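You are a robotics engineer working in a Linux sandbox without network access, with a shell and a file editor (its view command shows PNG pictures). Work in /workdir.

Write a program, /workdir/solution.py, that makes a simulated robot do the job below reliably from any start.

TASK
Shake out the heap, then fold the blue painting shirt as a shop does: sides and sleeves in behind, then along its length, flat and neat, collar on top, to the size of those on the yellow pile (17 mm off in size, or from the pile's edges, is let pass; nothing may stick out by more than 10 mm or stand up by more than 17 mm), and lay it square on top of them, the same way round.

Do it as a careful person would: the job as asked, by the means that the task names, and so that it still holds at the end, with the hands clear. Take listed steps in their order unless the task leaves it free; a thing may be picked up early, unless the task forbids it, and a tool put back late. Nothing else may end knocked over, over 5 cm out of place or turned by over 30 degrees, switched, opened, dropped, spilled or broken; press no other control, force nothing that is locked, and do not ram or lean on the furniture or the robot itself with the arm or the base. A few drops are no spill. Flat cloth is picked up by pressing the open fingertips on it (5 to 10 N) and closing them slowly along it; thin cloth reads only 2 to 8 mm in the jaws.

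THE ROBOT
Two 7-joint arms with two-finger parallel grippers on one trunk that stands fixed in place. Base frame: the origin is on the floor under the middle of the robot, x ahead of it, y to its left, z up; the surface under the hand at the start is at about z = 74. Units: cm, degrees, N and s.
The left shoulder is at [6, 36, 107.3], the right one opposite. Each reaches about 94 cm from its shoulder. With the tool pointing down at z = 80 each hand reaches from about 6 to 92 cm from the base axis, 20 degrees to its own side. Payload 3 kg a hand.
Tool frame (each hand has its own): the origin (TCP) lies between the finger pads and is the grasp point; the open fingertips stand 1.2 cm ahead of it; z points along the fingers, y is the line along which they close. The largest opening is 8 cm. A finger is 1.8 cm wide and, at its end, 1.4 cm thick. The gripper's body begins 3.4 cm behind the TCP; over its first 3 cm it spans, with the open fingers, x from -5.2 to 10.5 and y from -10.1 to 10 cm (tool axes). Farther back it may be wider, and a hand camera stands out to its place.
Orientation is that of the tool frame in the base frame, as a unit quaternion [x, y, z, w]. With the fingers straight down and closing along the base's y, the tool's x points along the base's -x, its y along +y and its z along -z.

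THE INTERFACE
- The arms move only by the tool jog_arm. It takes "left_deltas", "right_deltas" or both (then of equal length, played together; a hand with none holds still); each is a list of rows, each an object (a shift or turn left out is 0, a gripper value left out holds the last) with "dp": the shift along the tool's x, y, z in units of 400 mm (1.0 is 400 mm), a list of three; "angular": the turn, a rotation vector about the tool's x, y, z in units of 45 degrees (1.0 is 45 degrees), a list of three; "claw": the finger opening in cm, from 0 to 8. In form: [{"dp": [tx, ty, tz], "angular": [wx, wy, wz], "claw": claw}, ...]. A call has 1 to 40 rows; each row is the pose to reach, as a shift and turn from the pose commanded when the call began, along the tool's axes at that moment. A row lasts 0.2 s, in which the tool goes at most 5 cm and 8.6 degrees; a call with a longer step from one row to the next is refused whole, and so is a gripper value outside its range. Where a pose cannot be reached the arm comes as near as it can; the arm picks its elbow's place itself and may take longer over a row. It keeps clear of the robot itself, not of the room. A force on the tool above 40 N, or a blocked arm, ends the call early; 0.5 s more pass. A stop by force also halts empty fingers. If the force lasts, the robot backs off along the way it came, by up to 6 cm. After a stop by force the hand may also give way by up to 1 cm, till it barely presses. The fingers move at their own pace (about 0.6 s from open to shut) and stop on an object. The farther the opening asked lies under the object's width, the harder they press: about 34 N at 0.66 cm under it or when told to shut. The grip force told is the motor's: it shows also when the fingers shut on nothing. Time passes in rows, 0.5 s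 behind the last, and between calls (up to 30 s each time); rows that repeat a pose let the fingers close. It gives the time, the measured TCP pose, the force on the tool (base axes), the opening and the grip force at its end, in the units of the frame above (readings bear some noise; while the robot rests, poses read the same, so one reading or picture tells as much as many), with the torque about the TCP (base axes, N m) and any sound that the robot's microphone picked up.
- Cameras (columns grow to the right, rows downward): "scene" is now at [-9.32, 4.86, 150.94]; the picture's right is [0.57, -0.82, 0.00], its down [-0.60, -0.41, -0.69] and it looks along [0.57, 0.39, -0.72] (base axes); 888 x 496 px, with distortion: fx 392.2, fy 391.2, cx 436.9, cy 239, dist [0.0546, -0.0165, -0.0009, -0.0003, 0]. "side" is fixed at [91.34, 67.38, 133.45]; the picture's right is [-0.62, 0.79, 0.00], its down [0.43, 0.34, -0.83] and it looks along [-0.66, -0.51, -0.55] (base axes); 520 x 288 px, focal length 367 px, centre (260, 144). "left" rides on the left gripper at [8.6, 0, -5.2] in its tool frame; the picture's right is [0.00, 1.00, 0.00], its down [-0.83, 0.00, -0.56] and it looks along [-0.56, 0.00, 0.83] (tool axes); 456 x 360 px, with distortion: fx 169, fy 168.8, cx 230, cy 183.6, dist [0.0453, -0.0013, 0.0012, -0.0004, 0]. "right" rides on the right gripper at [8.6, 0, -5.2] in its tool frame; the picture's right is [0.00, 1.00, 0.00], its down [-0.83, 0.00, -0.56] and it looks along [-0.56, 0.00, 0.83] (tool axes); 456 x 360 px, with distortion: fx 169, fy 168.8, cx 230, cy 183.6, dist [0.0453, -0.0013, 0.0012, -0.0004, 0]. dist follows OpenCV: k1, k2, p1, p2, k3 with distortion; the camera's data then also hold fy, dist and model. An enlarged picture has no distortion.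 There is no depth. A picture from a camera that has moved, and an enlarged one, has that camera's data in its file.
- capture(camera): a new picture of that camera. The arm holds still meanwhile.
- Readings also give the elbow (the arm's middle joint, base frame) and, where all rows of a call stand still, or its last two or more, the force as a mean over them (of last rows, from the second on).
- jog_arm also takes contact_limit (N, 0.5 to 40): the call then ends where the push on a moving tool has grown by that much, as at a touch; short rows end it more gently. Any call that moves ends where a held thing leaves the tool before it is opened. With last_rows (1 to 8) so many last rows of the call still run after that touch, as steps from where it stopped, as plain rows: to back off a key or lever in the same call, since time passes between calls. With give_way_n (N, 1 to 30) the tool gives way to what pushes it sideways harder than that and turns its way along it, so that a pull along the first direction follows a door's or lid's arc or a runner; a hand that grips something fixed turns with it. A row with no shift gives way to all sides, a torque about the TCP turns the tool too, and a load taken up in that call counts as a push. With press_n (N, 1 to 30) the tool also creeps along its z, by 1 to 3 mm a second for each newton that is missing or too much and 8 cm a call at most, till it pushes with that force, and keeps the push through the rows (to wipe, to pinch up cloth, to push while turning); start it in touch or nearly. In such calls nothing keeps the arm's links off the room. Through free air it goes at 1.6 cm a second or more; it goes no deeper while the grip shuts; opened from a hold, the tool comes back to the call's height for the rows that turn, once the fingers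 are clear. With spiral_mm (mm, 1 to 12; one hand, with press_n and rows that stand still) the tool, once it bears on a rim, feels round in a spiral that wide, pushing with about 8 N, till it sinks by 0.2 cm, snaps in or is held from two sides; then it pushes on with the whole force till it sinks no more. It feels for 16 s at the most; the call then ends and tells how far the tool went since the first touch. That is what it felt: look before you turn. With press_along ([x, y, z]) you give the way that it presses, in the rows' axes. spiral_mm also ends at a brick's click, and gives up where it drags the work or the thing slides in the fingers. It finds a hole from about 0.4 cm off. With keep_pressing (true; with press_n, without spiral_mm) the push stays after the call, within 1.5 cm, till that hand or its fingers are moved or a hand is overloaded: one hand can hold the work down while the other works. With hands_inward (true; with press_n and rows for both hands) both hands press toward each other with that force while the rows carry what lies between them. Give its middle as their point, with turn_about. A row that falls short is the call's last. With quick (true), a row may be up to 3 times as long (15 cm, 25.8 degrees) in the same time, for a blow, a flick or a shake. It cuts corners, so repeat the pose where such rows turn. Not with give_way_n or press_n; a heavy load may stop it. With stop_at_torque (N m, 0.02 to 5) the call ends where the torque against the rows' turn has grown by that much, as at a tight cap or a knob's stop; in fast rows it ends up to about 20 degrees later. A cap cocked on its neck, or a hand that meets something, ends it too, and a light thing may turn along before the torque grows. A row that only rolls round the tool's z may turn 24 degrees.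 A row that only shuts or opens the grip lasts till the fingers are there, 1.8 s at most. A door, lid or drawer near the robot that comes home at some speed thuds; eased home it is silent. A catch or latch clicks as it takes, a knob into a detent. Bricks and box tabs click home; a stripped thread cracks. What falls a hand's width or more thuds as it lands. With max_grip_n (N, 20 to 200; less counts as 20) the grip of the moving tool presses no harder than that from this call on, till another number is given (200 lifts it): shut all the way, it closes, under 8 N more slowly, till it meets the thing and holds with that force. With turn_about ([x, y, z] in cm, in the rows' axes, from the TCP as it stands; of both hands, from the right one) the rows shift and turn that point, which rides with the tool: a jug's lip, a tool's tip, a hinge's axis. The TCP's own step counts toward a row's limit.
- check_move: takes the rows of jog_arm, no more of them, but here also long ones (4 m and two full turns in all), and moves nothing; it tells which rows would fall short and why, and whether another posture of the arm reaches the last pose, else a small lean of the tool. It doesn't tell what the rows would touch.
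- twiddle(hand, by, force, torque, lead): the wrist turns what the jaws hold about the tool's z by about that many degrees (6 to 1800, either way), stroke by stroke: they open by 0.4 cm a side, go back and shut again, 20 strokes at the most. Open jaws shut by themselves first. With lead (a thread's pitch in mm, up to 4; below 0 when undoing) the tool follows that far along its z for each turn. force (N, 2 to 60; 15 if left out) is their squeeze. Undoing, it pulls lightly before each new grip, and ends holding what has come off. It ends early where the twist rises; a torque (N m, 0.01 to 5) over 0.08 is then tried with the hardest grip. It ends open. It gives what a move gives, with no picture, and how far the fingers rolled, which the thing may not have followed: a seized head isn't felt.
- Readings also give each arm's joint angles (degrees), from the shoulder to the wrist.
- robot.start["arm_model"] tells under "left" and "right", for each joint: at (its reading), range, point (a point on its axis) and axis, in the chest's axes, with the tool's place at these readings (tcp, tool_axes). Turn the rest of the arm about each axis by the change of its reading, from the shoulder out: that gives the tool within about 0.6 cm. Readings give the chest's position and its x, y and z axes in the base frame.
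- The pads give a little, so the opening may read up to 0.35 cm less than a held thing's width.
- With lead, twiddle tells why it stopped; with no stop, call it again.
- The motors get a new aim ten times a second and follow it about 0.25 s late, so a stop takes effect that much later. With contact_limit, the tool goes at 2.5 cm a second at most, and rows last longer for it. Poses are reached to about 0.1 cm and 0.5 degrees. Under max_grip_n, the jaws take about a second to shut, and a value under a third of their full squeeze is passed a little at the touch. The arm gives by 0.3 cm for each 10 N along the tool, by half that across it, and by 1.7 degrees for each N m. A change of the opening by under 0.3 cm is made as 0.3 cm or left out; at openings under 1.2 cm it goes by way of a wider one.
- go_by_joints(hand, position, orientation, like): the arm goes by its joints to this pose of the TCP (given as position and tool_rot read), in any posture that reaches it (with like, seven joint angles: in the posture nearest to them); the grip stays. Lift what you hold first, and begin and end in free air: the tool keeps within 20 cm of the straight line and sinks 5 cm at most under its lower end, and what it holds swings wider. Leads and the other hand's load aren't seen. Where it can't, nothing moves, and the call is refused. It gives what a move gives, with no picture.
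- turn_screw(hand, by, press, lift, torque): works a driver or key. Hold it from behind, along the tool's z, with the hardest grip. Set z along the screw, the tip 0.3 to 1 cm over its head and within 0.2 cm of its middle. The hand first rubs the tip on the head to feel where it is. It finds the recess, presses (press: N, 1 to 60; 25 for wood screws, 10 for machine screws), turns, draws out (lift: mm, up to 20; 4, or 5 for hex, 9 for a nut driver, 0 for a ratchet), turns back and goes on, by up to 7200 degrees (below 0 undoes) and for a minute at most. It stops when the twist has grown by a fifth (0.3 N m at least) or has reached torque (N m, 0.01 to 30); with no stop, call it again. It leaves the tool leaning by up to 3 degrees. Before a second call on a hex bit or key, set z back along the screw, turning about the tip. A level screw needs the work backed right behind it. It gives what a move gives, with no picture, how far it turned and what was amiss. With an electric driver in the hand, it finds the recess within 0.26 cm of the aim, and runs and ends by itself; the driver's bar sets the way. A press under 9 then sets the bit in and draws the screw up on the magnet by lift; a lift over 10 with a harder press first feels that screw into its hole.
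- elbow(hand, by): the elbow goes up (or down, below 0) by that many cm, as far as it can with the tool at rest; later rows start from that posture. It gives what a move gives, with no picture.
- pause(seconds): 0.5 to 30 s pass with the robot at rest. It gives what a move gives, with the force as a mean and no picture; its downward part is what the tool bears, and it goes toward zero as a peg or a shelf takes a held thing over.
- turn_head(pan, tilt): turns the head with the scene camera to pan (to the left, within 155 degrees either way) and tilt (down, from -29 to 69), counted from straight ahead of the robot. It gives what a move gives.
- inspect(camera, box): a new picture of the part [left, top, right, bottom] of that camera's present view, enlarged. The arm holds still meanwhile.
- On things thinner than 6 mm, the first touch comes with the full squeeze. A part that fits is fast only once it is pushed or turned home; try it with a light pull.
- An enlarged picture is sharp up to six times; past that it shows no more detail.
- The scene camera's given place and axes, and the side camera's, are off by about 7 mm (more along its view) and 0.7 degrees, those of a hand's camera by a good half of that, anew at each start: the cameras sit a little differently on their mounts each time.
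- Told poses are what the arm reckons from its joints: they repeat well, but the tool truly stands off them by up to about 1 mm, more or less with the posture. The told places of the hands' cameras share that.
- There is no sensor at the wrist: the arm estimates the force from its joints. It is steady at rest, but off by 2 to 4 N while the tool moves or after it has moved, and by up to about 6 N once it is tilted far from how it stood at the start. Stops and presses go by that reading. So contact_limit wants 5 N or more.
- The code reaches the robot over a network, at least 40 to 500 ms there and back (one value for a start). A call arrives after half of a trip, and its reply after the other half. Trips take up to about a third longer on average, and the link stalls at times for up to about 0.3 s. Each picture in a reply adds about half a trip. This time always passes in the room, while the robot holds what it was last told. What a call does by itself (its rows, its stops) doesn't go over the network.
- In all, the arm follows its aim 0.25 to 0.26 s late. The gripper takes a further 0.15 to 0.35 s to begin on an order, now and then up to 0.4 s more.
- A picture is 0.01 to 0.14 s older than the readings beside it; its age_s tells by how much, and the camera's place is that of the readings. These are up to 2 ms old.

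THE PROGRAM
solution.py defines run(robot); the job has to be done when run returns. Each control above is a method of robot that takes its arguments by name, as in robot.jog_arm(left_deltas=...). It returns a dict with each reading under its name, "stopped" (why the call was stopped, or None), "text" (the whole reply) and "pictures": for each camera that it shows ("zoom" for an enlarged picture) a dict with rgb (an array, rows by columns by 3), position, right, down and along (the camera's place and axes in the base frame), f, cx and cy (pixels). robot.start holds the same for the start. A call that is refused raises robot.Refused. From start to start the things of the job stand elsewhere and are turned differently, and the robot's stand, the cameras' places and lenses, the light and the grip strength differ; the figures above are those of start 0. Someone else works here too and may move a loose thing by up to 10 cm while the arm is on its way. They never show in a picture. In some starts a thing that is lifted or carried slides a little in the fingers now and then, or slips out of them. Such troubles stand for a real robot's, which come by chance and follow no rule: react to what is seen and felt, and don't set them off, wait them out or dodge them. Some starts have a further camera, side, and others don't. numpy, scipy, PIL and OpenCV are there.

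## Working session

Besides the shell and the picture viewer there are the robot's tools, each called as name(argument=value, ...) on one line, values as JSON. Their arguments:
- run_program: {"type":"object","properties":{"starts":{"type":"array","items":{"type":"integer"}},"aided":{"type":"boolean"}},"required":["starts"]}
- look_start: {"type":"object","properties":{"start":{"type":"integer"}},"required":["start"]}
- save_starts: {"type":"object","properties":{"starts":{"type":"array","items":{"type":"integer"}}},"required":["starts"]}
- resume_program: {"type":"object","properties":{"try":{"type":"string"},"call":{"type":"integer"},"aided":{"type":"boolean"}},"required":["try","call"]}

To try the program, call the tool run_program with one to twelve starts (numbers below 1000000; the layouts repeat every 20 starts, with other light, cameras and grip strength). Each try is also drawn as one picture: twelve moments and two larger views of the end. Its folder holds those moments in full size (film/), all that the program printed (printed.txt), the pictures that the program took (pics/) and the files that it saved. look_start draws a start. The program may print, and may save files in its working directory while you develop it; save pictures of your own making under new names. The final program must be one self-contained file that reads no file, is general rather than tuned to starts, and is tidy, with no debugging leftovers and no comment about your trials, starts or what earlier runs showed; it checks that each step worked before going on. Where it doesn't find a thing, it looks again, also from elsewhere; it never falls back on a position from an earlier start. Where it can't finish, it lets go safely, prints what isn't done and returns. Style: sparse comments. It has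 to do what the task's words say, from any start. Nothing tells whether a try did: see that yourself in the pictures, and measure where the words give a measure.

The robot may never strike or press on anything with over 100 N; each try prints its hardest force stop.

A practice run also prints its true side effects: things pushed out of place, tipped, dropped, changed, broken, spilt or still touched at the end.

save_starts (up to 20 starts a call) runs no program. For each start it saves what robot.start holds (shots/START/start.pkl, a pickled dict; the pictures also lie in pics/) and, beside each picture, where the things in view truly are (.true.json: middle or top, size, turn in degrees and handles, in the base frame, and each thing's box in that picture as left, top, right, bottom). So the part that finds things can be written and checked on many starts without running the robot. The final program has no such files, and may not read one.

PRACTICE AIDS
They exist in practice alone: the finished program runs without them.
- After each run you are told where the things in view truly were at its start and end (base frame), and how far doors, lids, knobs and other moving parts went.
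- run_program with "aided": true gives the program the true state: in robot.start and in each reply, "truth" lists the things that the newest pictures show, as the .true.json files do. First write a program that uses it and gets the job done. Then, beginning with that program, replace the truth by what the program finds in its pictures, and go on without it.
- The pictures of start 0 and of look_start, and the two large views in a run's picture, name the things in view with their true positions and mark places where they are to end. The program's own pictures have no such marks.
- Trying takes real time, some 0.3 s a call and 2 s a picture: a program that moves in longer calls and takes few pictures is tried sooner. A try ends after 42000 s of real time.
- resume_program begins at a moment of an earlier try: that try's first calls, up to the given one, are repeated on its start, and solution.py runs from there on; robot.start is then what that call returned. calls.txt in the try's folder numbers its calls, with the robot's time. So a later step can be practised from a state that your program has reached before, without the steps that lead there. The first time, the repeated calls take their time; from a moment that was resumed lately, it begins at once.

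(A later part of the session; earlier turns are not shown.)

```bash
cd /workdir/src; cat b_vision.py
```

```text
# ---------------------------------------------------------------- seeing

def project(picture, points):
    offset = points - np.asarray(picture['position'])
    depth = offset @ picture['along']
    x, y = (offset @ picture[axis] / np.maximum(depth, 1e-3) for axis in ('right', 'down'))
    k1, k2, p1, p2, k3 = picture.get('dist', np.zeros(5))
    r2 = np.minimum(x * x + y * y, 4)
    gain = 1 + r2 * (k1 + r2 * (k2 + r2 * k3))
    x, y = (x * gain + 2 * p1 * x * y + p2 * (r2 + 2 * x * x),
            y * gain + 2 * p2 * x * y + p1 * (r2 + 2 * y * y))
    pixels = np.stack([picture['f'] * x + picture['cx'],
                       picture.get('fy', picture['f']) * y + picture['cy']], -1)
    return np.where(depth[..., None] > 0, pixels, -9).astype(np.float32)


def from_above(picture, height, grid=GRID):
    """Log colours of a level plane, and where the picture shows it."""
    pixels = project(picture, np.dstack([grid, np.full(grid.shape[:2], height)]))
    seen = ((pixels >= 0) & (pixels <= np.array(picture['rgb'].shape[1::-1]) - 1)).all(-1)
    rgb = cv2.GaussianBlur(picture['rgb'], (0, 0), 0.7)
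    rgb = cv2.remap(rgb, pixels, None, cv2.INTER_LINEAR, borderMode=cv2.BORDER_REPLICATE)
    return np.log(rgb.astype(np.float32) + 8), seen


def balanced(colours, where):
    """Log colours relative to the grey of the table."""
    grey = where & (np.ptp(colours, axis=-1) < 0.3)
    return colours - np.median(colours[grey if grey.any() else where], axis=0)


def patches(mask):
    labels, count = ndi.label(mask)
    sizes = np.bincount(labels.ravel(), minlength=count + 1)
    sizes[0] = 0
    return labels, sizes


def count_spots(cloth):
    return int((patches(ndi.binary_fill_holes(cloth) & ~cloth)[1] >= 4).sum())


def find_table_front(picture):
    colours, seen = from_above(picture, TABLE)
    other = norm(balanced(colours, seen & (GRID[..., 0] > 45))) > 0.35
    beyond = ((other & seen).sum(1) > 0.7 * seen.sum(1)) & (GRID[:, 0, 0] < 45)
    if not beyond.any():
        raise Setback('the front edge of the table is not in view')
    return GRID[beyond, 0, 0].max()


def find_cloth(picture, colour, front, height=TABLE + 0.3):
    """The largest blue or yellow cloth on the table, or None."""
    colours, seen = from_above(picture, height)
    on_table = seen & (GRID[..., 0] > front + 0.5)
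    if not on_table.any():
        return None
    colours = balanced(colours, on_table)
    red, green, blue = np.moveaxis(colours, -1, 0)
    if colour == 'blue':
        plain = seen & (blue - red > 0.38) & (blue > green) & (blue > np.where(on_table, -1.7, -0.6))
    else:
        plain = on_table & (red - blue > 0.42) & (red - green < 0.3) & (red > -0.9)
    labels, sizes = patches(ndi.binary_opening(plain, iterations=2))
    if sizes.max() * CELL ** 2 < 60:
        return None
    body = labels == sizes.argmax()
    # Printed spots on the rim belong to the cloth.
    labels, sizes = patches(on_table & ~plain & (np.ptp(colours, axis=-1) > 0.25) & (colours.max(-1) > -0.5))
    spots = (sizes * CELL ** 2 < 9)[labels] & (labels > 0)
    whole = ndi.binary_closing(body | spots | plain & ndi.binary_dilation(body, iterations=3))
    whole = ndi.binary_fill_holes(ndi.binary_propagation(body, mask=ndi.binary_opening(whole) | body))
    return Shape(picture, whole, whole & plain, seen)


class Shape:
    """A cloth seen from above; its outline runs counter-clockwise in even steps."""
    STEP = 0.25

    def __init__(self, picture, mask, plain, seen):
        self.picture, self.mask, self.plain = picture, mask, plain
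        self.points = GRID[mask]
        self.centre = self.points.mean(0)
        self.cut_off = (ndi.binary_dilation(mask, iterations=2) & ~seen & (GRID[..., 0] > 36)).any()
        contour = max(cv2.findContours(mask.astype(np.uint8), cv2.RETR_EXTERNAL, cv2.CHAIN_APPROX_NONE)[0], key=len)
        line = ndi.gaussian_filter1d(GRID[contour[:, 0, 1], contour[:, 0, 0]], 1, axis=0, mode='wrap')
        if cv2.contourArea(line.astype(np.float32), True) < 0:
            line = line[::-1]
        line = np.vstack([line, line[:1]])
        run = np.r_[0, np.cumsum(norm(np.diff(line, axis=0)))]
        line = np.stack([np.interp(np.arange(0, run[-1], self.STEP), run, c) for c in line.T], -1)
        tangent = np.roll(line, -3, 0) - np.roll(line, 3, 0)
        self.normal = tangent[:, ::-1] * [1, -1] / np.maximum(norm(tangent), 1e-6)[:, None]
        self.outline = line + self.normal * CELL / 2

    def covers(self, points):
        cells = np.round((points - GRID[0, 0]) / CELL).astype(int)
        cells = np.clip(cells, 0, np.array(self.mask.shape) - 1)
        return self.mask[cells[..., 0], cells[..., 1]]

    def rim(self, inside, way):
        """Where a line from a point of the cloth leaves it for good."""
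        line = inside + np.arange(0, 40, 0.1)[:, None] * way
        hits = np.nonzero(self.covers(line))[0]
        if not len(hits):
            raise Setback('the shirt does not lie as expected')
        return line[hits[-1]]

    def farthest(self, way):
        return peak(self.outline, self.outline @ way)

    def bulk(self, points):
        """The area of cloth close around each point; it is least at a sharp tip."""
        return np.array([(norm(self.points - point) < 3).sum() for point in points]) * CELL ** 2

    def face_up(self):
        return count_spots(self.plain) >= 4

    def creases(self):
        """The places that are shaded by a crease or a seam."""
        light = from_above(self.picture, TABLE + 0.3)[0].mean(-1)
        inner = ndi.binary_erosion(self.plain, iterations=2).astype(float)
        wide, close = (ndi.gaussian_filter(light * inner, size) / (ndi.gaussian_filter(inner, size) + 1e-3)
                       for size in (8, 1.5))
        return GRID[inner * (wide - close) > 0.1]

    def side(self, facing):
        """The straight side that faces about this way: a point on it and the way it truly faces."""
        for _ in range(2):
            out = unit(facing)
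            points = self.outline[(self.normal @ out > 0.92) & ((self.outline - self.centre) @ out > 0)]
            if len(points) < 20:
                raise Setback('the cloth has no straight side')
            line = cv2.fitLine(points.astype(np.float32), cv2.DIST_HUBER, 0.2, 0.01, 0.01).ravel()
            facing = near(heading(line) + 90, facing, 180)
        return line[2:].astype(float), facing


class Collar:
    """Two points of an outline taken as the corners of the collar, with the shoulders beside them."""

    def __init__(self, shape, first, last):
        self.picture = shape.picture
        line = np.roll(shape.outline, -first, 0)
        count = (last - first) % len(line)
        a, b = line[0], line[count]
        width = norm(b - a)
        self.middle, self.facing = (a + b) / 2, heading(b - a) - 90
        up, across = unit(self.facing), unit(self.facing + 90)
        depth = (a - line[:count + 1]) @ up
        bow = np.sin(np.linspace(0, np.pi, count + 1)) ** 0.7
        dip = depth @ bow / (bow @ bow)
        self.back = self.middle - up * dip
        self.misfit = ((width - 9.6) / 1.1) ** 2 + ((dip - 1.3) / 0.5) ** 2 + np.mean((depth - dip * bow) ** 2) / 0.03
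        behind = self.middle - np.array([[4, 0], [8, 0], [8, 5], [8, -5], [12, 0]]) @ [up, across]
        self.misfit += 10 * (~shape.covers(behind)).sum()
        self.width, self.shoulders = width, []
        for flank, out in ((line[:-45:-1], -across), (line[count:count + 44], across)):
            end = 14
            while end < 34 and self.bulge(flank[5:end + 3]) < 0.6:
                end += 1
            way = (flank[end] - flank[5]) / norm(flank[end] - flank[5])
            slope = heading([way @ out, -way @ up])
            step = (self.middle - flank[8]) @ up
            self.misfit += ((slope - 24) / 14) ** 2 + ((step - 1.4) / 0.7) ** 2
            self.shoulders.append(flank[:end] - 1.2 * (up * (way @ out) - out * (way @ up)))

    def holds(self, most):
        """A point inside each shoulder seam, the right one at most this far out, and their distance when taut."""
        right, left = self.shoulders[0][:int(most / Shape.STEP)], self.shoulders[1]
        return right[-1], left[-1], self.width - 0.8 + 0.87 * (norm(right[-1] - right[0]) + norm(left[-1] - left[0]))

    @cached_property
    def face_up(self):
        """Whether the deep seam of the front neckline shows, as a dark line that can be followed round."""
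        turn, out = np.meshgrid(np.radians(np.linspace(-72, 72, 40)), np.arange(-1.6, 1.6, 0.08), indexing='ij')
        local = np.dstack([-1.7 - (4.6 + out) * np.cos(turn), (5.4 + out) * np.sin(turn)])
        colours, _ = from_above(self.picture, TABLE + 0.4, self.middle + local @ axes_of(self.facing))
        light = ndi.gaussian_filter(colours.mean(-1), (1, 0.5))
        dark = np.clip((np.minimum(light[:, :-10], light[:, 10:]) - light[:, 5:-5]) / 0.08, 0, 1)
        trail = np.zeros(dark.shape[1])
        for row in dark:
            trail = ndi.maximum_filter1d(trail, 3) + row
        return trail.max() / len(dark) > 0.46

    def local(self, points):
        return (points - self.middle) @ axes_of(self.facing).T

    @staticmethod
    def bulge(line):
        return np.abs((line - line[0]) @ unit(heading(line[-1] - line[0]) + 90)).max()


def find_collar(shape, misfit):
    """The outline's best collar, or None; one that shows the neckline may fit less well."""
    before, after = np.roll(shape.normal, 3, 0), np.roll(shape.normal, -3, 0)
    bend = np.arctan2(before[:, 0] * after[:, 1] - before[:, 1] * after[:, 0], (before * after).sum(1))
    corners = np.nonzero((bend > 0.35) & (bend == ndi.maximum_filter1d(bend, 9, mode='wrap')))[0]
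    collars = [Collar(shape, first, last) for first, last in product(corners, corners)
               if 7.5 < (last - first) % len(bend) * shape.STEP < 14]
    found = [(collar.misfit - 6 * collar.face_up, collar) for collar in collars
             if collar.misfit < misfit + 2 and (collar.misfit < misfit or collar.face_up)]
    return min(found, key=lambda option: option[0])[1] if found else None


class Pile:
    """The top yellow shirt; `facing` points from its fold to its collar."""

    def __init__(self, shape, top):
        self.top = top
        self.hull = cv2.convexHull(shape.outline.astype(np.float32))
        _, (a, b), angle = cv2.minAreaRect(self.hull)
        facing = angle if a > b else angle + 90
        facing = (shape.side(facing - 90)[1] + shape.side(facing + 90)[1]) / 2
        printed = GRID[ndi.binary_erosion(shape.mask, iterations=3) & ~shape.plain]
        if len(printed) and (printed.mean(0) - shape.centre) @ unit(facing) > 0:
            facing += 180
        self.facing = near(facing, 0)
        axes = axes_of(self.facing)
        local = shape.outline @ axes.T
        self.length, self.width = np.ptp(local, axis=0)
        self.centre = np.array([(local[:, 0].min() + local[:, 0].max()) / 2, shape.centre @ axes[1]]) @ axes

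    def at(self, along, across):
        return self.centre + along * unit(self.facing) + across * unit(self.facing + 90)

    def distance(self, point):
        return -cv2.pointPolygonTest(self.hull, (float(point[0]), float(point[1])), True)
```

```bash
cd /workdir/src; sed -n 165,300p d_job.py
```

```text
    def trail(self, shirt, tip):
        """Shakes the shirt by one tip and drags it out, with that tip ending near the right arm."""
        self.descend((({'left': grip}, []) for grip in self.tip_grips('left', shirt, tip)), gap=1.6)
        self.arms.pinch(['left'], 9, wait=6)
        start, end = np.array([self.front + 23, 72]), self.near_spot(7, 7)
        self.arms.move({'left': shifted(self.arms.pose['left'], up=20)}, {'left': tips_at(start, TABLE + 56, 0)},
                       holding=['left'])
        self.arms.shake(['left'], 12, 3)
        self.arms.move(*({'left': tips_at(start + (end - start) * part, TABLE + height, 0, (-lean, 0)), 'step': 4}
                         for part, height, lean in ((0.03, 50, 0), (0.5, 23, 5), (1, 2, 16))), holding=['left'])
        self.arms.release(['left'])

    def spread(self, shirt, *ends):
        """Shakes the shirt by two ends, pulled straight, and drags it down; returns where the ends lie."""
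        def hold(point, height, way, slack=0):
            return {'right': self.carry('right', point, TABLE + height, 55, 12 * unit(55)),
                    'left': self.carry('left', point + (span - slack) * unit(way), TABLE + height, 0), 'step': 4.4}

        rights, lefts = (self.tip_grips(hand, shirt, end) for hand, end in zip(('right', 'left'), ends))
        self.descend(({'right': right, 'left': left}, []) for right, left in product(rights[:3], lefts[:2]))
        self.arms.pinch(HANDS, 9)
        span = norm(fingertips(self.arms.pose['left']) - fingertips(self.arms.pose['right']))
        way, end = heading(ends[1] - ends[0]), self.near_spot(5.5, 4)
        self.arms.move(hold(ends[0] + (0, 2), 13, way), hold(end + (20, -4), 43, 80), holding=HANDS)
        span = self.arms.pull_taut(50)
        self.arms.shake(HANDS, 12, 2)
        # The long drag unrolls edges that have curled under.
        self.arms.move(hold(end + (35, -8), 33, 78), hold(end + (30, -7), 17, 79), hold(end + (14, -2), 7, 84, 0.5),
                       hold(end + (3, 0), 2.5, 89, 1), hold(end, 2, 90, 2.5), holding=HANDS)
        self.arms.release(HANDS)
        return end, end + (0, span)

    def next_tips(self, shirt, collar, laid):
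        """One tip to trail the shirt by, or two to spread it by.

        The aim is the wearer's left sleeve in the right hand and the opposite hem corner in the left:
        laid down from there, the collar lies face up and in reach of both hands.
        """
        gaps = np.array([self.pile.distance(point) for point in shirt.outline])
        free = (shirt.outline[:, 0] > self.front + 0.8) & ((gaps > 3) | (gaps < -1.5))
        if self.setbacks > 1 or not free.any():
            inside = shirt.points[norm(shirt.points - shirt.centre) < 3 * (self.setbacks + 1)]
            return [peak(inside, inside @ unit(137 * self.setbacks)) if len(inside) else shirt.points[0]]
        points = shirt.outline[free]
        in_reach = norm(points - SHOULDER['right'][:2]) < 82
        if collar:
            up, across = collar.local(points).T
            index = np.argmax(across * (-1 if collar.face_up else 1) - np.abs(up + 10))
            sleeve = points[index]
            if 19 < norm(sleeve - collar.middle) < 32:
                corner = peak(points, norm(points - sleeve) * (norm(points - collar.middle) > 32))
                wide = in_reach[index] and corner[1] > sleeve[1] + 25 and norm(corner - sleeve) > 38
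                return [sleeve, corner] if wide else [sleeve]
        if laid:
            right = peak(points, -norm(points - laid[0] + (0, 6)))
            corner, other = (peak(points, points @ unit(way)) for way in (40, -40))
            by_sleeves = abs(norm(corner - other) - 30) < 3.5 and abs(heading(corner - other) - 90) < 18
            if not by_sleeves or other[0] < laid[0][0] + 14 or laid[2] > 1:
                return [peak(points, points[:, 0] - 0.6 * shirt.bulk(points))]
            return [peak(points, -norm(points - laid[1] - (0, 6)))] if shirt.face_up() else [right, corner]
        apart = norm(points[:, None] - points) * in_reach[:, None] * (points[:, None, 1] < points[:, 1] - 15)
        if apart.max() > 33:
            return list(points[list(np.unravel_index(apart.argmax(), apart.shape))])
        return [peak(points, 0.3 * norm(points - shirt.centre) - shirt.bulk(points))]

    # ---- laying out by the shoulders

    def shoulder_hold(self, span, point, height, way, apart=8):
        return {'right': self.carry('right', point, TABLE + height, way, apart * unit(way)),
                'left': self.carry('left', point + span * unit(way), TABLE + height, way - 180, -apart * unit(way))}

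    def shoulder_plans(self, collar, most):
        if not collar or not collar.face_up or abs(near(collar.facing, -25) + 25) > 65:
            return []
        if min(map(len, collar.shoulders)) * Shape.STEP < 4:
            return []
        right, left, span = collar.holds(most)
        way = near(heading(left - right), 90)
        high = np.array([self.front + 19.5, 49 - span])
        rest = [self.shoulder_hold(span, right, 8, way + np.clip(82 - way, -15, 15)),
                self.shoulder_hold(span, (right + high) / 2, 27, (way + 2 * 82) / 3),
                self.shoulder_hold(span, high, 47, 82)]
        return [({'right': r, 'left': l}, rest) for tilt in (6, 18)
                for r in self.grips('right', right, way, 4, tilt)[:3]
                for l in self.grips('left', left, way - 180, 4, tilt)[:1]]

    def collar_site(self):
        """The farthest place for the collar at which the right hand can take its shoulder again."""
        spot = np.array([self.front + 31, np.clip(self.pile.hull[:, 0, 1].max() + 4, 22, 28)])
        while spot[0] > self.front + 21 and (norm(spot - SHOULDER['right'][:2]) > 83
                                             or not self.grips('right', spot + (1, 1.5), 88, 4, 6)):
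            spot[0] -= 0.5
        return spot + (5, 12)

    def lay_by_shoulders(self, collar, most):
        """Shakes the shirt by its shoulders and draws it out over the table's edge."""
        right, left, span = collar.holds(most)
        rest = self.descend(self.shoulder_plans(collar, most))
        self.arms.pinch(HANDS, 9)
        self.arms.move(*rest, holding=HANDS)
        self.arms.shake(HANDS, 10, 2)
        end = self.collar_site() + collar.local(right)
        start = np.array([self.front - 5.5, end[1] + 2.5])
        way = 87 + np.clip(heading(collar.local(left) - collar.local(right)) - 90, -5, 5)
        course = ((start, 45), (start, 31), (start + (end - start) * 0.65, 9), (end, 1.8))
        self.arms.move(*(dict(self.shoulder_hold(span, point, height, way, 12), step=4) for point, height in course),
                       holding=HANDS)
        self.arms.release(HANDS, rise=5)

    def lies_flat(self, shirt, collar):
        """Whether the shirt lies face up at its full width, with both sleeves out and its collar ahead."""
        if not collar or abs(near(collar.facing, 0)) > 30 or not shirt.face_up():
            return False
        up, across = ((shirt.outline - collar.middle) @ axes_of(heading(collar.middle - shirt.centre)).T).T
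        waist = min(25, collar.middle[0] - self.front - 2)
        body, sleeves = across[np.abs(up + waist) < 1], across[up > -20]
        return len(body) > 1 and 28.5 < np.ptp(body) < 35 and min(sleeves.max(), -sleeves.min()) > 15

    def is_creased(self, shirt, collar):
        creases = shirt.creases()
        local = collar.local(creases[creases[:, 0] > self.front + 1])
        return ((np.abs(local[:, 1]) < 12.5) & (norm(local) > 8.5)).sum() * CELL ** 2 > 16

    def lay_out(self):
        """Works from any state to a shirt that lies flat, with all of it on the table."""
        laid, lays = None, 0
        while self.in_time():
            shirt = self.see_shirt(WORK_AREA - (0, 4 * bool(lays)))
            collar = find_collar(shirt, 16 if lays else 7)
            flat = lays and self.lies_flat(shirt, collar)
            if flat and shirt.points[:, 0].min() > self.front + 1:
                return
            # At first the right shoulder lies in pleats, and is clear only next to the collar.
            most = 9 if lays else 4.3
            can_lay = lays < 4 and self.setbacks < 2 and self.shoulder_plans(collar, most)
```

```bash
cd /workdir/src; cat z_dev.py y_all.py y_res.py y_e.py ed.py seq.py z.py pol.py fin.py tf.py; ls /workdir /workdir/dev | head -120; nproc
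```

```text
# ================================================================ dev epilogue
import sys as _sys, time as _time, pickle as _pickle, traceback as _tb
_T0 = _time.time()
_plain_run = run


def _where():
    f, names = _sys._getframe(2), []
    while f:
        if f.f_code.co_name not in ('run', 'work', 'jog', 'move', '<genexpr>', '<listcomp>', 'call', '<module>', 'stage', 'reaches', 'insist', 'lay_out') and f.f_globals is globals():
            names.append(f.f_code.co_name)
        f = f.f_back
    return '/'.join(names[::-1])


class Logged:
    def __init__(self, robot):
        self.r, self.start, self.Refused, self.n = robot, robot.start, robot.Refused, 0

    def __getattr__(self, name):
        def call(**kw):
            tag = _where()
            reply = getattr(self.r, name)(**kw)
            self.n += 1
            if name == 'check_move':
                if 'every row' not in reply['text']:
                    print(f'  #{self.n} CHECK {tag}: ' + reply['text'].replace('\n', ' ')[:260])
                return reply
            if name in ('capture', 'inspect'):
                print(f'  #{self.n} {name} {kw.get("camera")} {tag}')
                for t in reply.get('truth') or []:
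                    if 'blue painting' in t['name']:
                        print('     truth', *(f'{k}={t.get(k)}'.replace(' ', '') for k in ('corners', 'own_corners', 'neck', 'top_z')))
                        break
                return reply
            s = f'#{self.n} t={reply["time_s"]:.1f} r={_time.time() - _T0:.0f} {tag if name == "jog_arm" else name}'
            for h in HANDS:
                s += ' | %s %s w%.2f F%s q%s' % (h[0], np.round(reply[h + '_position'], 1).tolist(), reply[h + '_grip_width'],
                                                 np.round(reply[h + '_contact_force']).astype(int).tolist(),
                                                 np.round(reply[h + '_joint angles']).astype(int)[[2, 4, 5]].tolist())
            print(s.replace(', ', ','), reply['stopped'] or '', flush=True)
            for where, cameras in SNAP.items():
                if name == 'jog_arm' and tag.endswith(where):
                    for camera in cameras:
                        self.r.capture(camera=camera)
                        self.n += 1
                        print(f'  #{self.n} snap {camera}')
            return reply
        return call


def run(robot):
    try:
        stage(Logged(robot))
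    except Exception:
        print(_tb.format_exc())


def sideviews(job):
    """Low oblique views of the finished pile."""
    pile = job.pile
    for way in (pile.facing - 90, pile.facing):
        target = np.r_[pile.centre, pile.top]
        for yaw in (way,):
            pose = np.r_[0, 0, 0, yaw, 35 * unit(yaw), 8].astype(float)
            axes = attitude(pose)
            pose[:3] = target - 30 * axes.apply([-0.56, 0, 0.83]) - axes.apply(HAND_CAMERA)
            pose[2] = max(pose[2], pile.top + 9)
            key = {'left': pose}
            if job.arms.reaches([key]):
                job.arms.move(key, exact=False)
                job.robot.inspect(camera='left', box=[128, 90, 332, 250])


def stereo(job, centre, top):
    for side in (-1, 1):
        pose = np.r_[centre + (1, 6 * side), top + 30, 0, -15, 0, 8].astype(float)
        pose[:3] -= attitude(pose).apply(HAND_CAMERA)
        job.arms.move(job.withdraw(), {'left': pose, 'right': PARK}, exact=False)
        job.robot.inspect(camera='left', box=[125 - 32 * side, 35, 335 - 32 * side, 205])

SNAP = {'spread/shake': ['scene'], 'lay_by_shoulders/shake': ['scene'], 'lay_on_pile': ['scene']}
TIME_LIMIT = 380
_find_collar = find_collar


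def find_collar(shape, misfit):
    best = _find_collar(shape, misfit)
    loose = _find_collar(shape, 30)
    print('   area %.0f' % (shape.mask.sum() * CELL ** 2), 'spots', count_spots(shape.plain), 'collar', best and round(best.misfit, 1), 'loose',
          loose and (round(loose.misfit, 1), bool(loose.face_up), [len(s) / 4 for s in loose.shoulders], np.round(loose.middle).tolist(), round(loose.facing)))
    return best


_see_result = Job.see_result


def see_result(self):
    outline, beyond = _see_result(self)
    print('   beyond', np.round(beyond, 1))
    return outline, beyond


Job.see_result = see_result


def stage(robot):
    global Job
    plain = Job
    jobs = []
    Job = lambda robot: jobs.append(plain(robot)) or jobs[0]
    _plain_run(robot)
    job = jobs[0]
    p = job.pile
    print('front', job.front, 'err', job.camera_error, 'pile', p.centre, p.facing, p.length, p.width, p.top)
    if p.distance(job.arms.pose['left']) < 12:
        stereo(job, p.centre, p.top + 2)


_is_creased = Job.is_creased


def is_creased(self, shirt, collar):
    creases = shirt.creases()
    local = collar.local(creases[creases[:, 0] > self.front + 1])
    print('   creases %.0f' % (((np.abs(local[:, 1]) < 12.5) & (norm(local) > 8.5)).sum() * CELL ** 2))
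    return _is_creased(self, shirt, collar)


Job.is_creased = is_creased

SNAP = {'lay_by_shoulders/shake': ['scene']}


def make(robot, front, err, centre, facing, length, width, top):
    job = Job(robot)
    job.front, job.camera_error = front, np.array(err)
    p = job.pile = Pile.__new__(Pile)
    p.top, p.centre, p.facing, p.length, p.width = top, np.array(centre), facing, length, width
    p.hull = cv2.convexHull(np.array([p.at(a * length / 2, b * width / 2) for a in (-1, 1) for b in (-1, 1)], np.float32))
    return job


def job0(robot):
    return make(robot, 34.6, [-0.039, 0.096], [59.12, 10.2], 23.26, 22.9, 19.06, 78.05)


def seen(job, misfit=16):
    shirt = job.see_shirt(WORK_AREA - (0, 4))
    collar = find_collar(shirt, misfit)
    print('   collar', collar and (round(collar.misfit, 1), collar.face_up, [len(s) / 4 for s in collar.shoulders], collar.middle.round(1), round(collar.facing)))
    return shirt, collar


def stage(robot):
    job = job0(robot)
    shirt, collar = seen(job, 7)
    job.lay_by_shoulders(collar, 2.7)
    shirt, collar = seen(job)
    if job.shoulder_plans(collar, 9):
        job.lay_by_shoulders(collar, 9)
        shirt, collar = seen(job)
def sub(f,a,b):
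    s=open(f).read(); assert s.count(a)==1,(f,a,s.count(a)); open(f,'w').write(s.replace(a,b))
def between(f,a,b,new):
    s=open(f).read(); i=s.index(a); j=s.index(b,i) if b else len(s); open(f,'w').write(s[:i]+new+s[j:])
import sys,re,ast
from v import *
def looks(r):
    """(picture number, tag, truth line, notes) for each inspect / capture right"""
    L=open(f'/workdir/runs/{r}/printed.txt').read().split('\n'); files=sorted(f for f in os.listdir(f'/workdir/runs/{r}/pics') if f.endswith('png'))
    ev=[(i,l) for i,l in enumerate(L) if re.match(r'  #\d+ (inspect|capture|snap)',l)]
    files=files[len(files)-len(ev):]; out=[]; 
    for (i,l),f in zip(ev,files):
        t=[x for x in L[:i] if x.startswith('#')]; t=t[-1].split()[1] if t else ''
        out.append((int(f[:3]),l.split(None,1)[1],L[i+1] if 'truth' in L[i+1] else '',t,l.split()[0]))
    return out
def draw(r,e,box=(28,88,12,80),s=5):
    im=O(r,e[0],box=box,s=s)
    m=re.search(r'own_corners=(\S+) neck=(\S+)',e[2])
    if m:
        for p,c,n in zip(ast.literal_eval(m[1])+[ast.literal_eval(m[2])],[(255,0,0)]*2+[(255,255,0)]*2+[(0,255,0)],'HHSSN'):
            cv2.putText(im,n,(int((box[3]-p[1])*s)-4,int((box[1]-p[0])*s)+4),0,.45,c,2)
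    return im
if __name__=='__main__':
    ims=[];lab=[]
    for r in sys.argv[2:]:
        for e in looks(r):
            if re.search(sys.argv[1],e[1]): ims.append(draw(r,e)); lab.append(f'{r[-7:]} p{e[0]} {e[4]} {e[3]} {e[1].split("/")[-1][:8]}')
    montage(ims,6,labels=lab)
"""Zoomed orthos of the looks of runs, with snaps: python3 z.py run[:p,p] ..."""
from seq import *
ims=[];lab=[]
for a in sys.argv[1:]:
    r,*ps=a.split(':')
    for e in looks(r):
        if ps and str(e[0]) not in ps[0].split(','): continue
        if 'snap' in e[1]: ims.append(cv2.resize(P(r,e[0])['rgb'][0:420,230:650],(600,600)))
        elif 'inspect' in e[1]: ims.append(draw(r,e,(28,88,8,68),10))
        else: continue
        lab.append(f'{r} p{e[0]} {e[4]} {e[3]}')
montage(ims,3,labels=lab)
"""What the policy would do on saved looks: python3 pol.py run[:p,p..] ..."""
from seq import *
import pickle
g={}; exec(open('/tmp/clean.py').read(),g)
def job_of(r):
    k=int(r.split('start')[1])%20
    class Rb: start=pickle.load(open(f'/workdir/shots/{k}/start.pkl','rb'))
    j=g['Job'](Rb); E=looks(r); pic=lambda n:{k:(np.array(v) if isinstance(v,list) else v) for k,v in P(r,n).items()}
    s=[e for e in E if e[1].endswith('survey/look')]
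    turned,straight=pic(s[0][0]),pic(s[1][0])
    heaps=[g['find_cloth'](p,'blue',g['find_table_front'](straight),76) for p in (turned,straight)]
    err=(heaps[0].centre-heaps[1].centre)/2
    j.camera_error=np.linalg.solve(np.array([straight['right'],straight['down']])[:,:2].T,err)
    j.front=g['find_table_front'](j.corrected(straight))
    e=[e for e in E if 'see_pile/look' in e[1]][0]
    j.pile=g['Pile'](g['find_cloth'](j.corrected(pic(e[0])),'yellow',j.front,76.2),78.2)
    return j,E,lambda n:j.corrected(pic(n))
if __name__=='__main__':
    ims=[];lab=[]
    for a in sys.argv[1:]:
        r,*ps=a.split(':'); j,E,pic=job_of(r); last=None
        L=open(f'/workdir/runs/{r}/printed.txt').read().split('\n')
        for e in E:
            if not re.search('inspect.*see_shirt',e[1]) or re.search('fold|measure',e[1]): continue
            if ps and str(e[0]) not in ps[0].split(','): continue
            i=[n for n,l in enumerate(L) if l.startswith('  '+e[4]+' ')][0]
            prev=[l for l in L[:i] if 'release' in l]; laid=None
            if prev and re.search('spread|diagonal',prev[-1]):
                m=re.findall(r'[lr] (\[\S+\]) w',prev[-1]); l,rr=[np.array(ast.literal_eval(x))[:2] for x in m]; laid=(rr,l,1)
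            sh=g['find_cloth'](pic(e[0]),'blue',j.front); c=g['find_collar'](sh,7); pl=j.shoulder_plans(c,4.3)
            tips=list(c.holds(4.3)[:2]) if pl else j.next_tips(sh,c,laid)
            im=draw(r,e); f=lambda p:(int((80-p[1])*5),int((88-p[0])*5))
            for p,n in zip(tips,'RL' if len(tips)==2 else 'L'):
                cv2.circle(im,f(p),6,(255,0,255),2); cv2.putText(im,n,(f(p)[0]+7,f(p)[1]),0,.5,(255,0,255),2)
            if c: cv2.arrowedLine(im,f(c.middle),f(c.middle+5*g['unit'](c.facing)),(0,255,255) if c.face_up else (0,0,0),2)
            ims.append(im); lab.append(f"{r[-7:]} p{e[0]} {'SH' if pl else len(tips)} laid={bool(laid)} {c and round(c.misfit,1)}")
    montage(ims,6,labels=lab)
"""Final packets: python3 fin.py runs..."""
from seq import *
ims=[];lab=[]
for r in sys.argv[1:]:
    E=looks(r); res=[e for e in E if 'see_result' in e[1]]; st=[e for e in E if 'stereo' in e[1]]; k=int(r.split('start')[1])%20
    if not res: continue
    ms=[e for e in E if 'measure_strip' in e[1]][-1]
    ims.append(draw(r,ms,box=(32,84,2,54),s=9)); lab.append(r+' strip')
    for e in (res[0],res[-1]): ims.append(onpile(r,e[0],s=14)); lab.append(f'p{e[0]}')
    if st:
        im,H=hmap(P(r,st[0][0]),P(r,st[1][0]),PL[k]['centre'],78,83); ims.append(im); lab.append('med %.1f p99 %.1f'%(np.median(H),np.percentile(H,99)))
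    else: ims.append(ims[-1]*0); lab.append('')
montage(ims,4,labels=lab)
"""Kinematic check of the folding on all layouts with the scripted mock."""
import sys,os; os.environ['OPENBLAS_NUM_THREADS']='1'
from mock2 import *
import traceback
for k in sys.argv[2:]:
    g={}; exec(compile(open('/tmp/clean.py').read(),'solution.py','exec'),g); m=Mock(int(k),verbose='v' in sys.argv[1]); j=g['Job'](m)
    try:
        j.survey(); y=np.clip(j.pile.hull[:,0,1].max()+5,22,29)
        m.neck=(np.array([83.,y+11.5]),-3); m.set(FLAT,True); sh=j.see_shirt(); c=g['find_collar'](sh,16)
        e=j.fold_first_side(); s=j.fold_second_side(*e); j.lay_on_pile(*s)
        for side in (1,-1): j.nudge(6,side)
        j.pat(); print(k,'ok',np.round(e[0],1),e[1],'t',round(m.t),'checks',m.checks,np.round(j.see_result()[1],1))
    except Exception: print(k,traceback.format_exc()[-500:])
    [print('    ',w[:200]) for w in m.warn if not w.startswith('GAP') or float(w.split()[-1])<-1]
/workdir:
dev
pics
runs
shots
solution.py
src
start0

/workdir/dev:
chain.py
e1.py
e2.py
faces.pkl
kin.py
lay_search.py
lib0.py
lib1.py
lib2.py
lib3.py
m0.jpg
m1.jpg
m2.jpg
m3.jpg
m5.jpg
m6.jpg
m7.jpg
m9.jpg
m_left.jpg
m_right.jpg
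m_scene.jpg
mock.py
piles.py
r1.py
r2.py
r3.py
r4.py
r5.py
r6.py
r7.py
r8.py
src_025
src_026
src_028
sur
t.py
tone.py
v.jpg
v1.jpg
vis.py
2
```

```bash
cd /workdir/src; ls /workdir/runs | tail -30; python3 seq.py 'inspect.*(see_shirt|see_result)' 028_start19 028_start3
```

```text
015_start9
016_start9
017_start9
018_start9
019_start9
020_start9
021_start9
022_start9
023_start0
023_start1
023_start2
023_start4
024_start0
024_start1
024_start13
024_start6
025_start12
025_start14
025_start15
025_start17
026_start16
026_start18
026_start19
026_start3
027_start3
028_start0
028_start18
028_start19
028_start3
029_start0
```

View /workdir/dev/v.jpg

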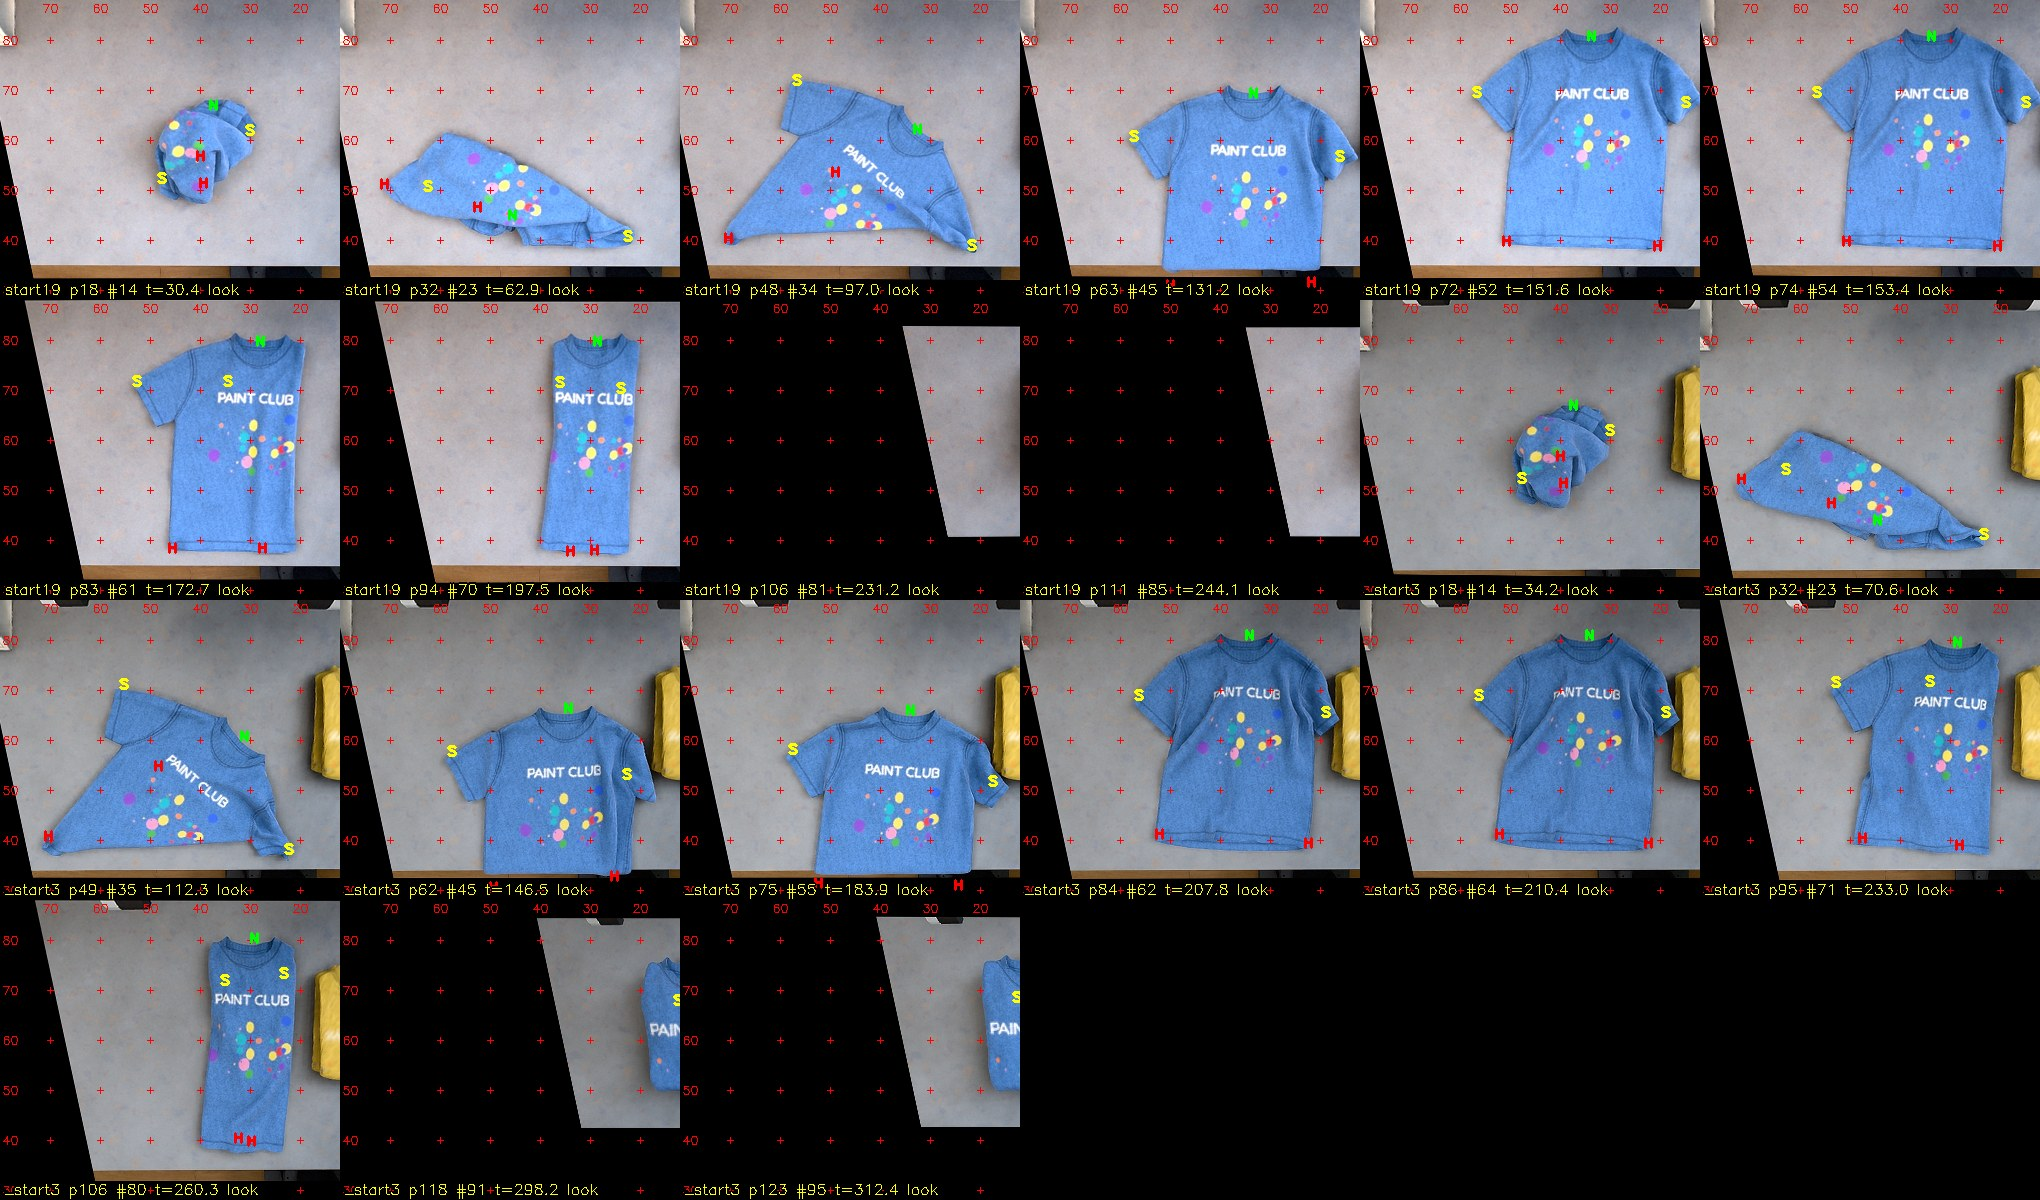

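```bash
cd /workdir/src; python3 seq.py 'inspect.*(see_shirt)' 028_start18 028_start0
```

```text
(no output)
```

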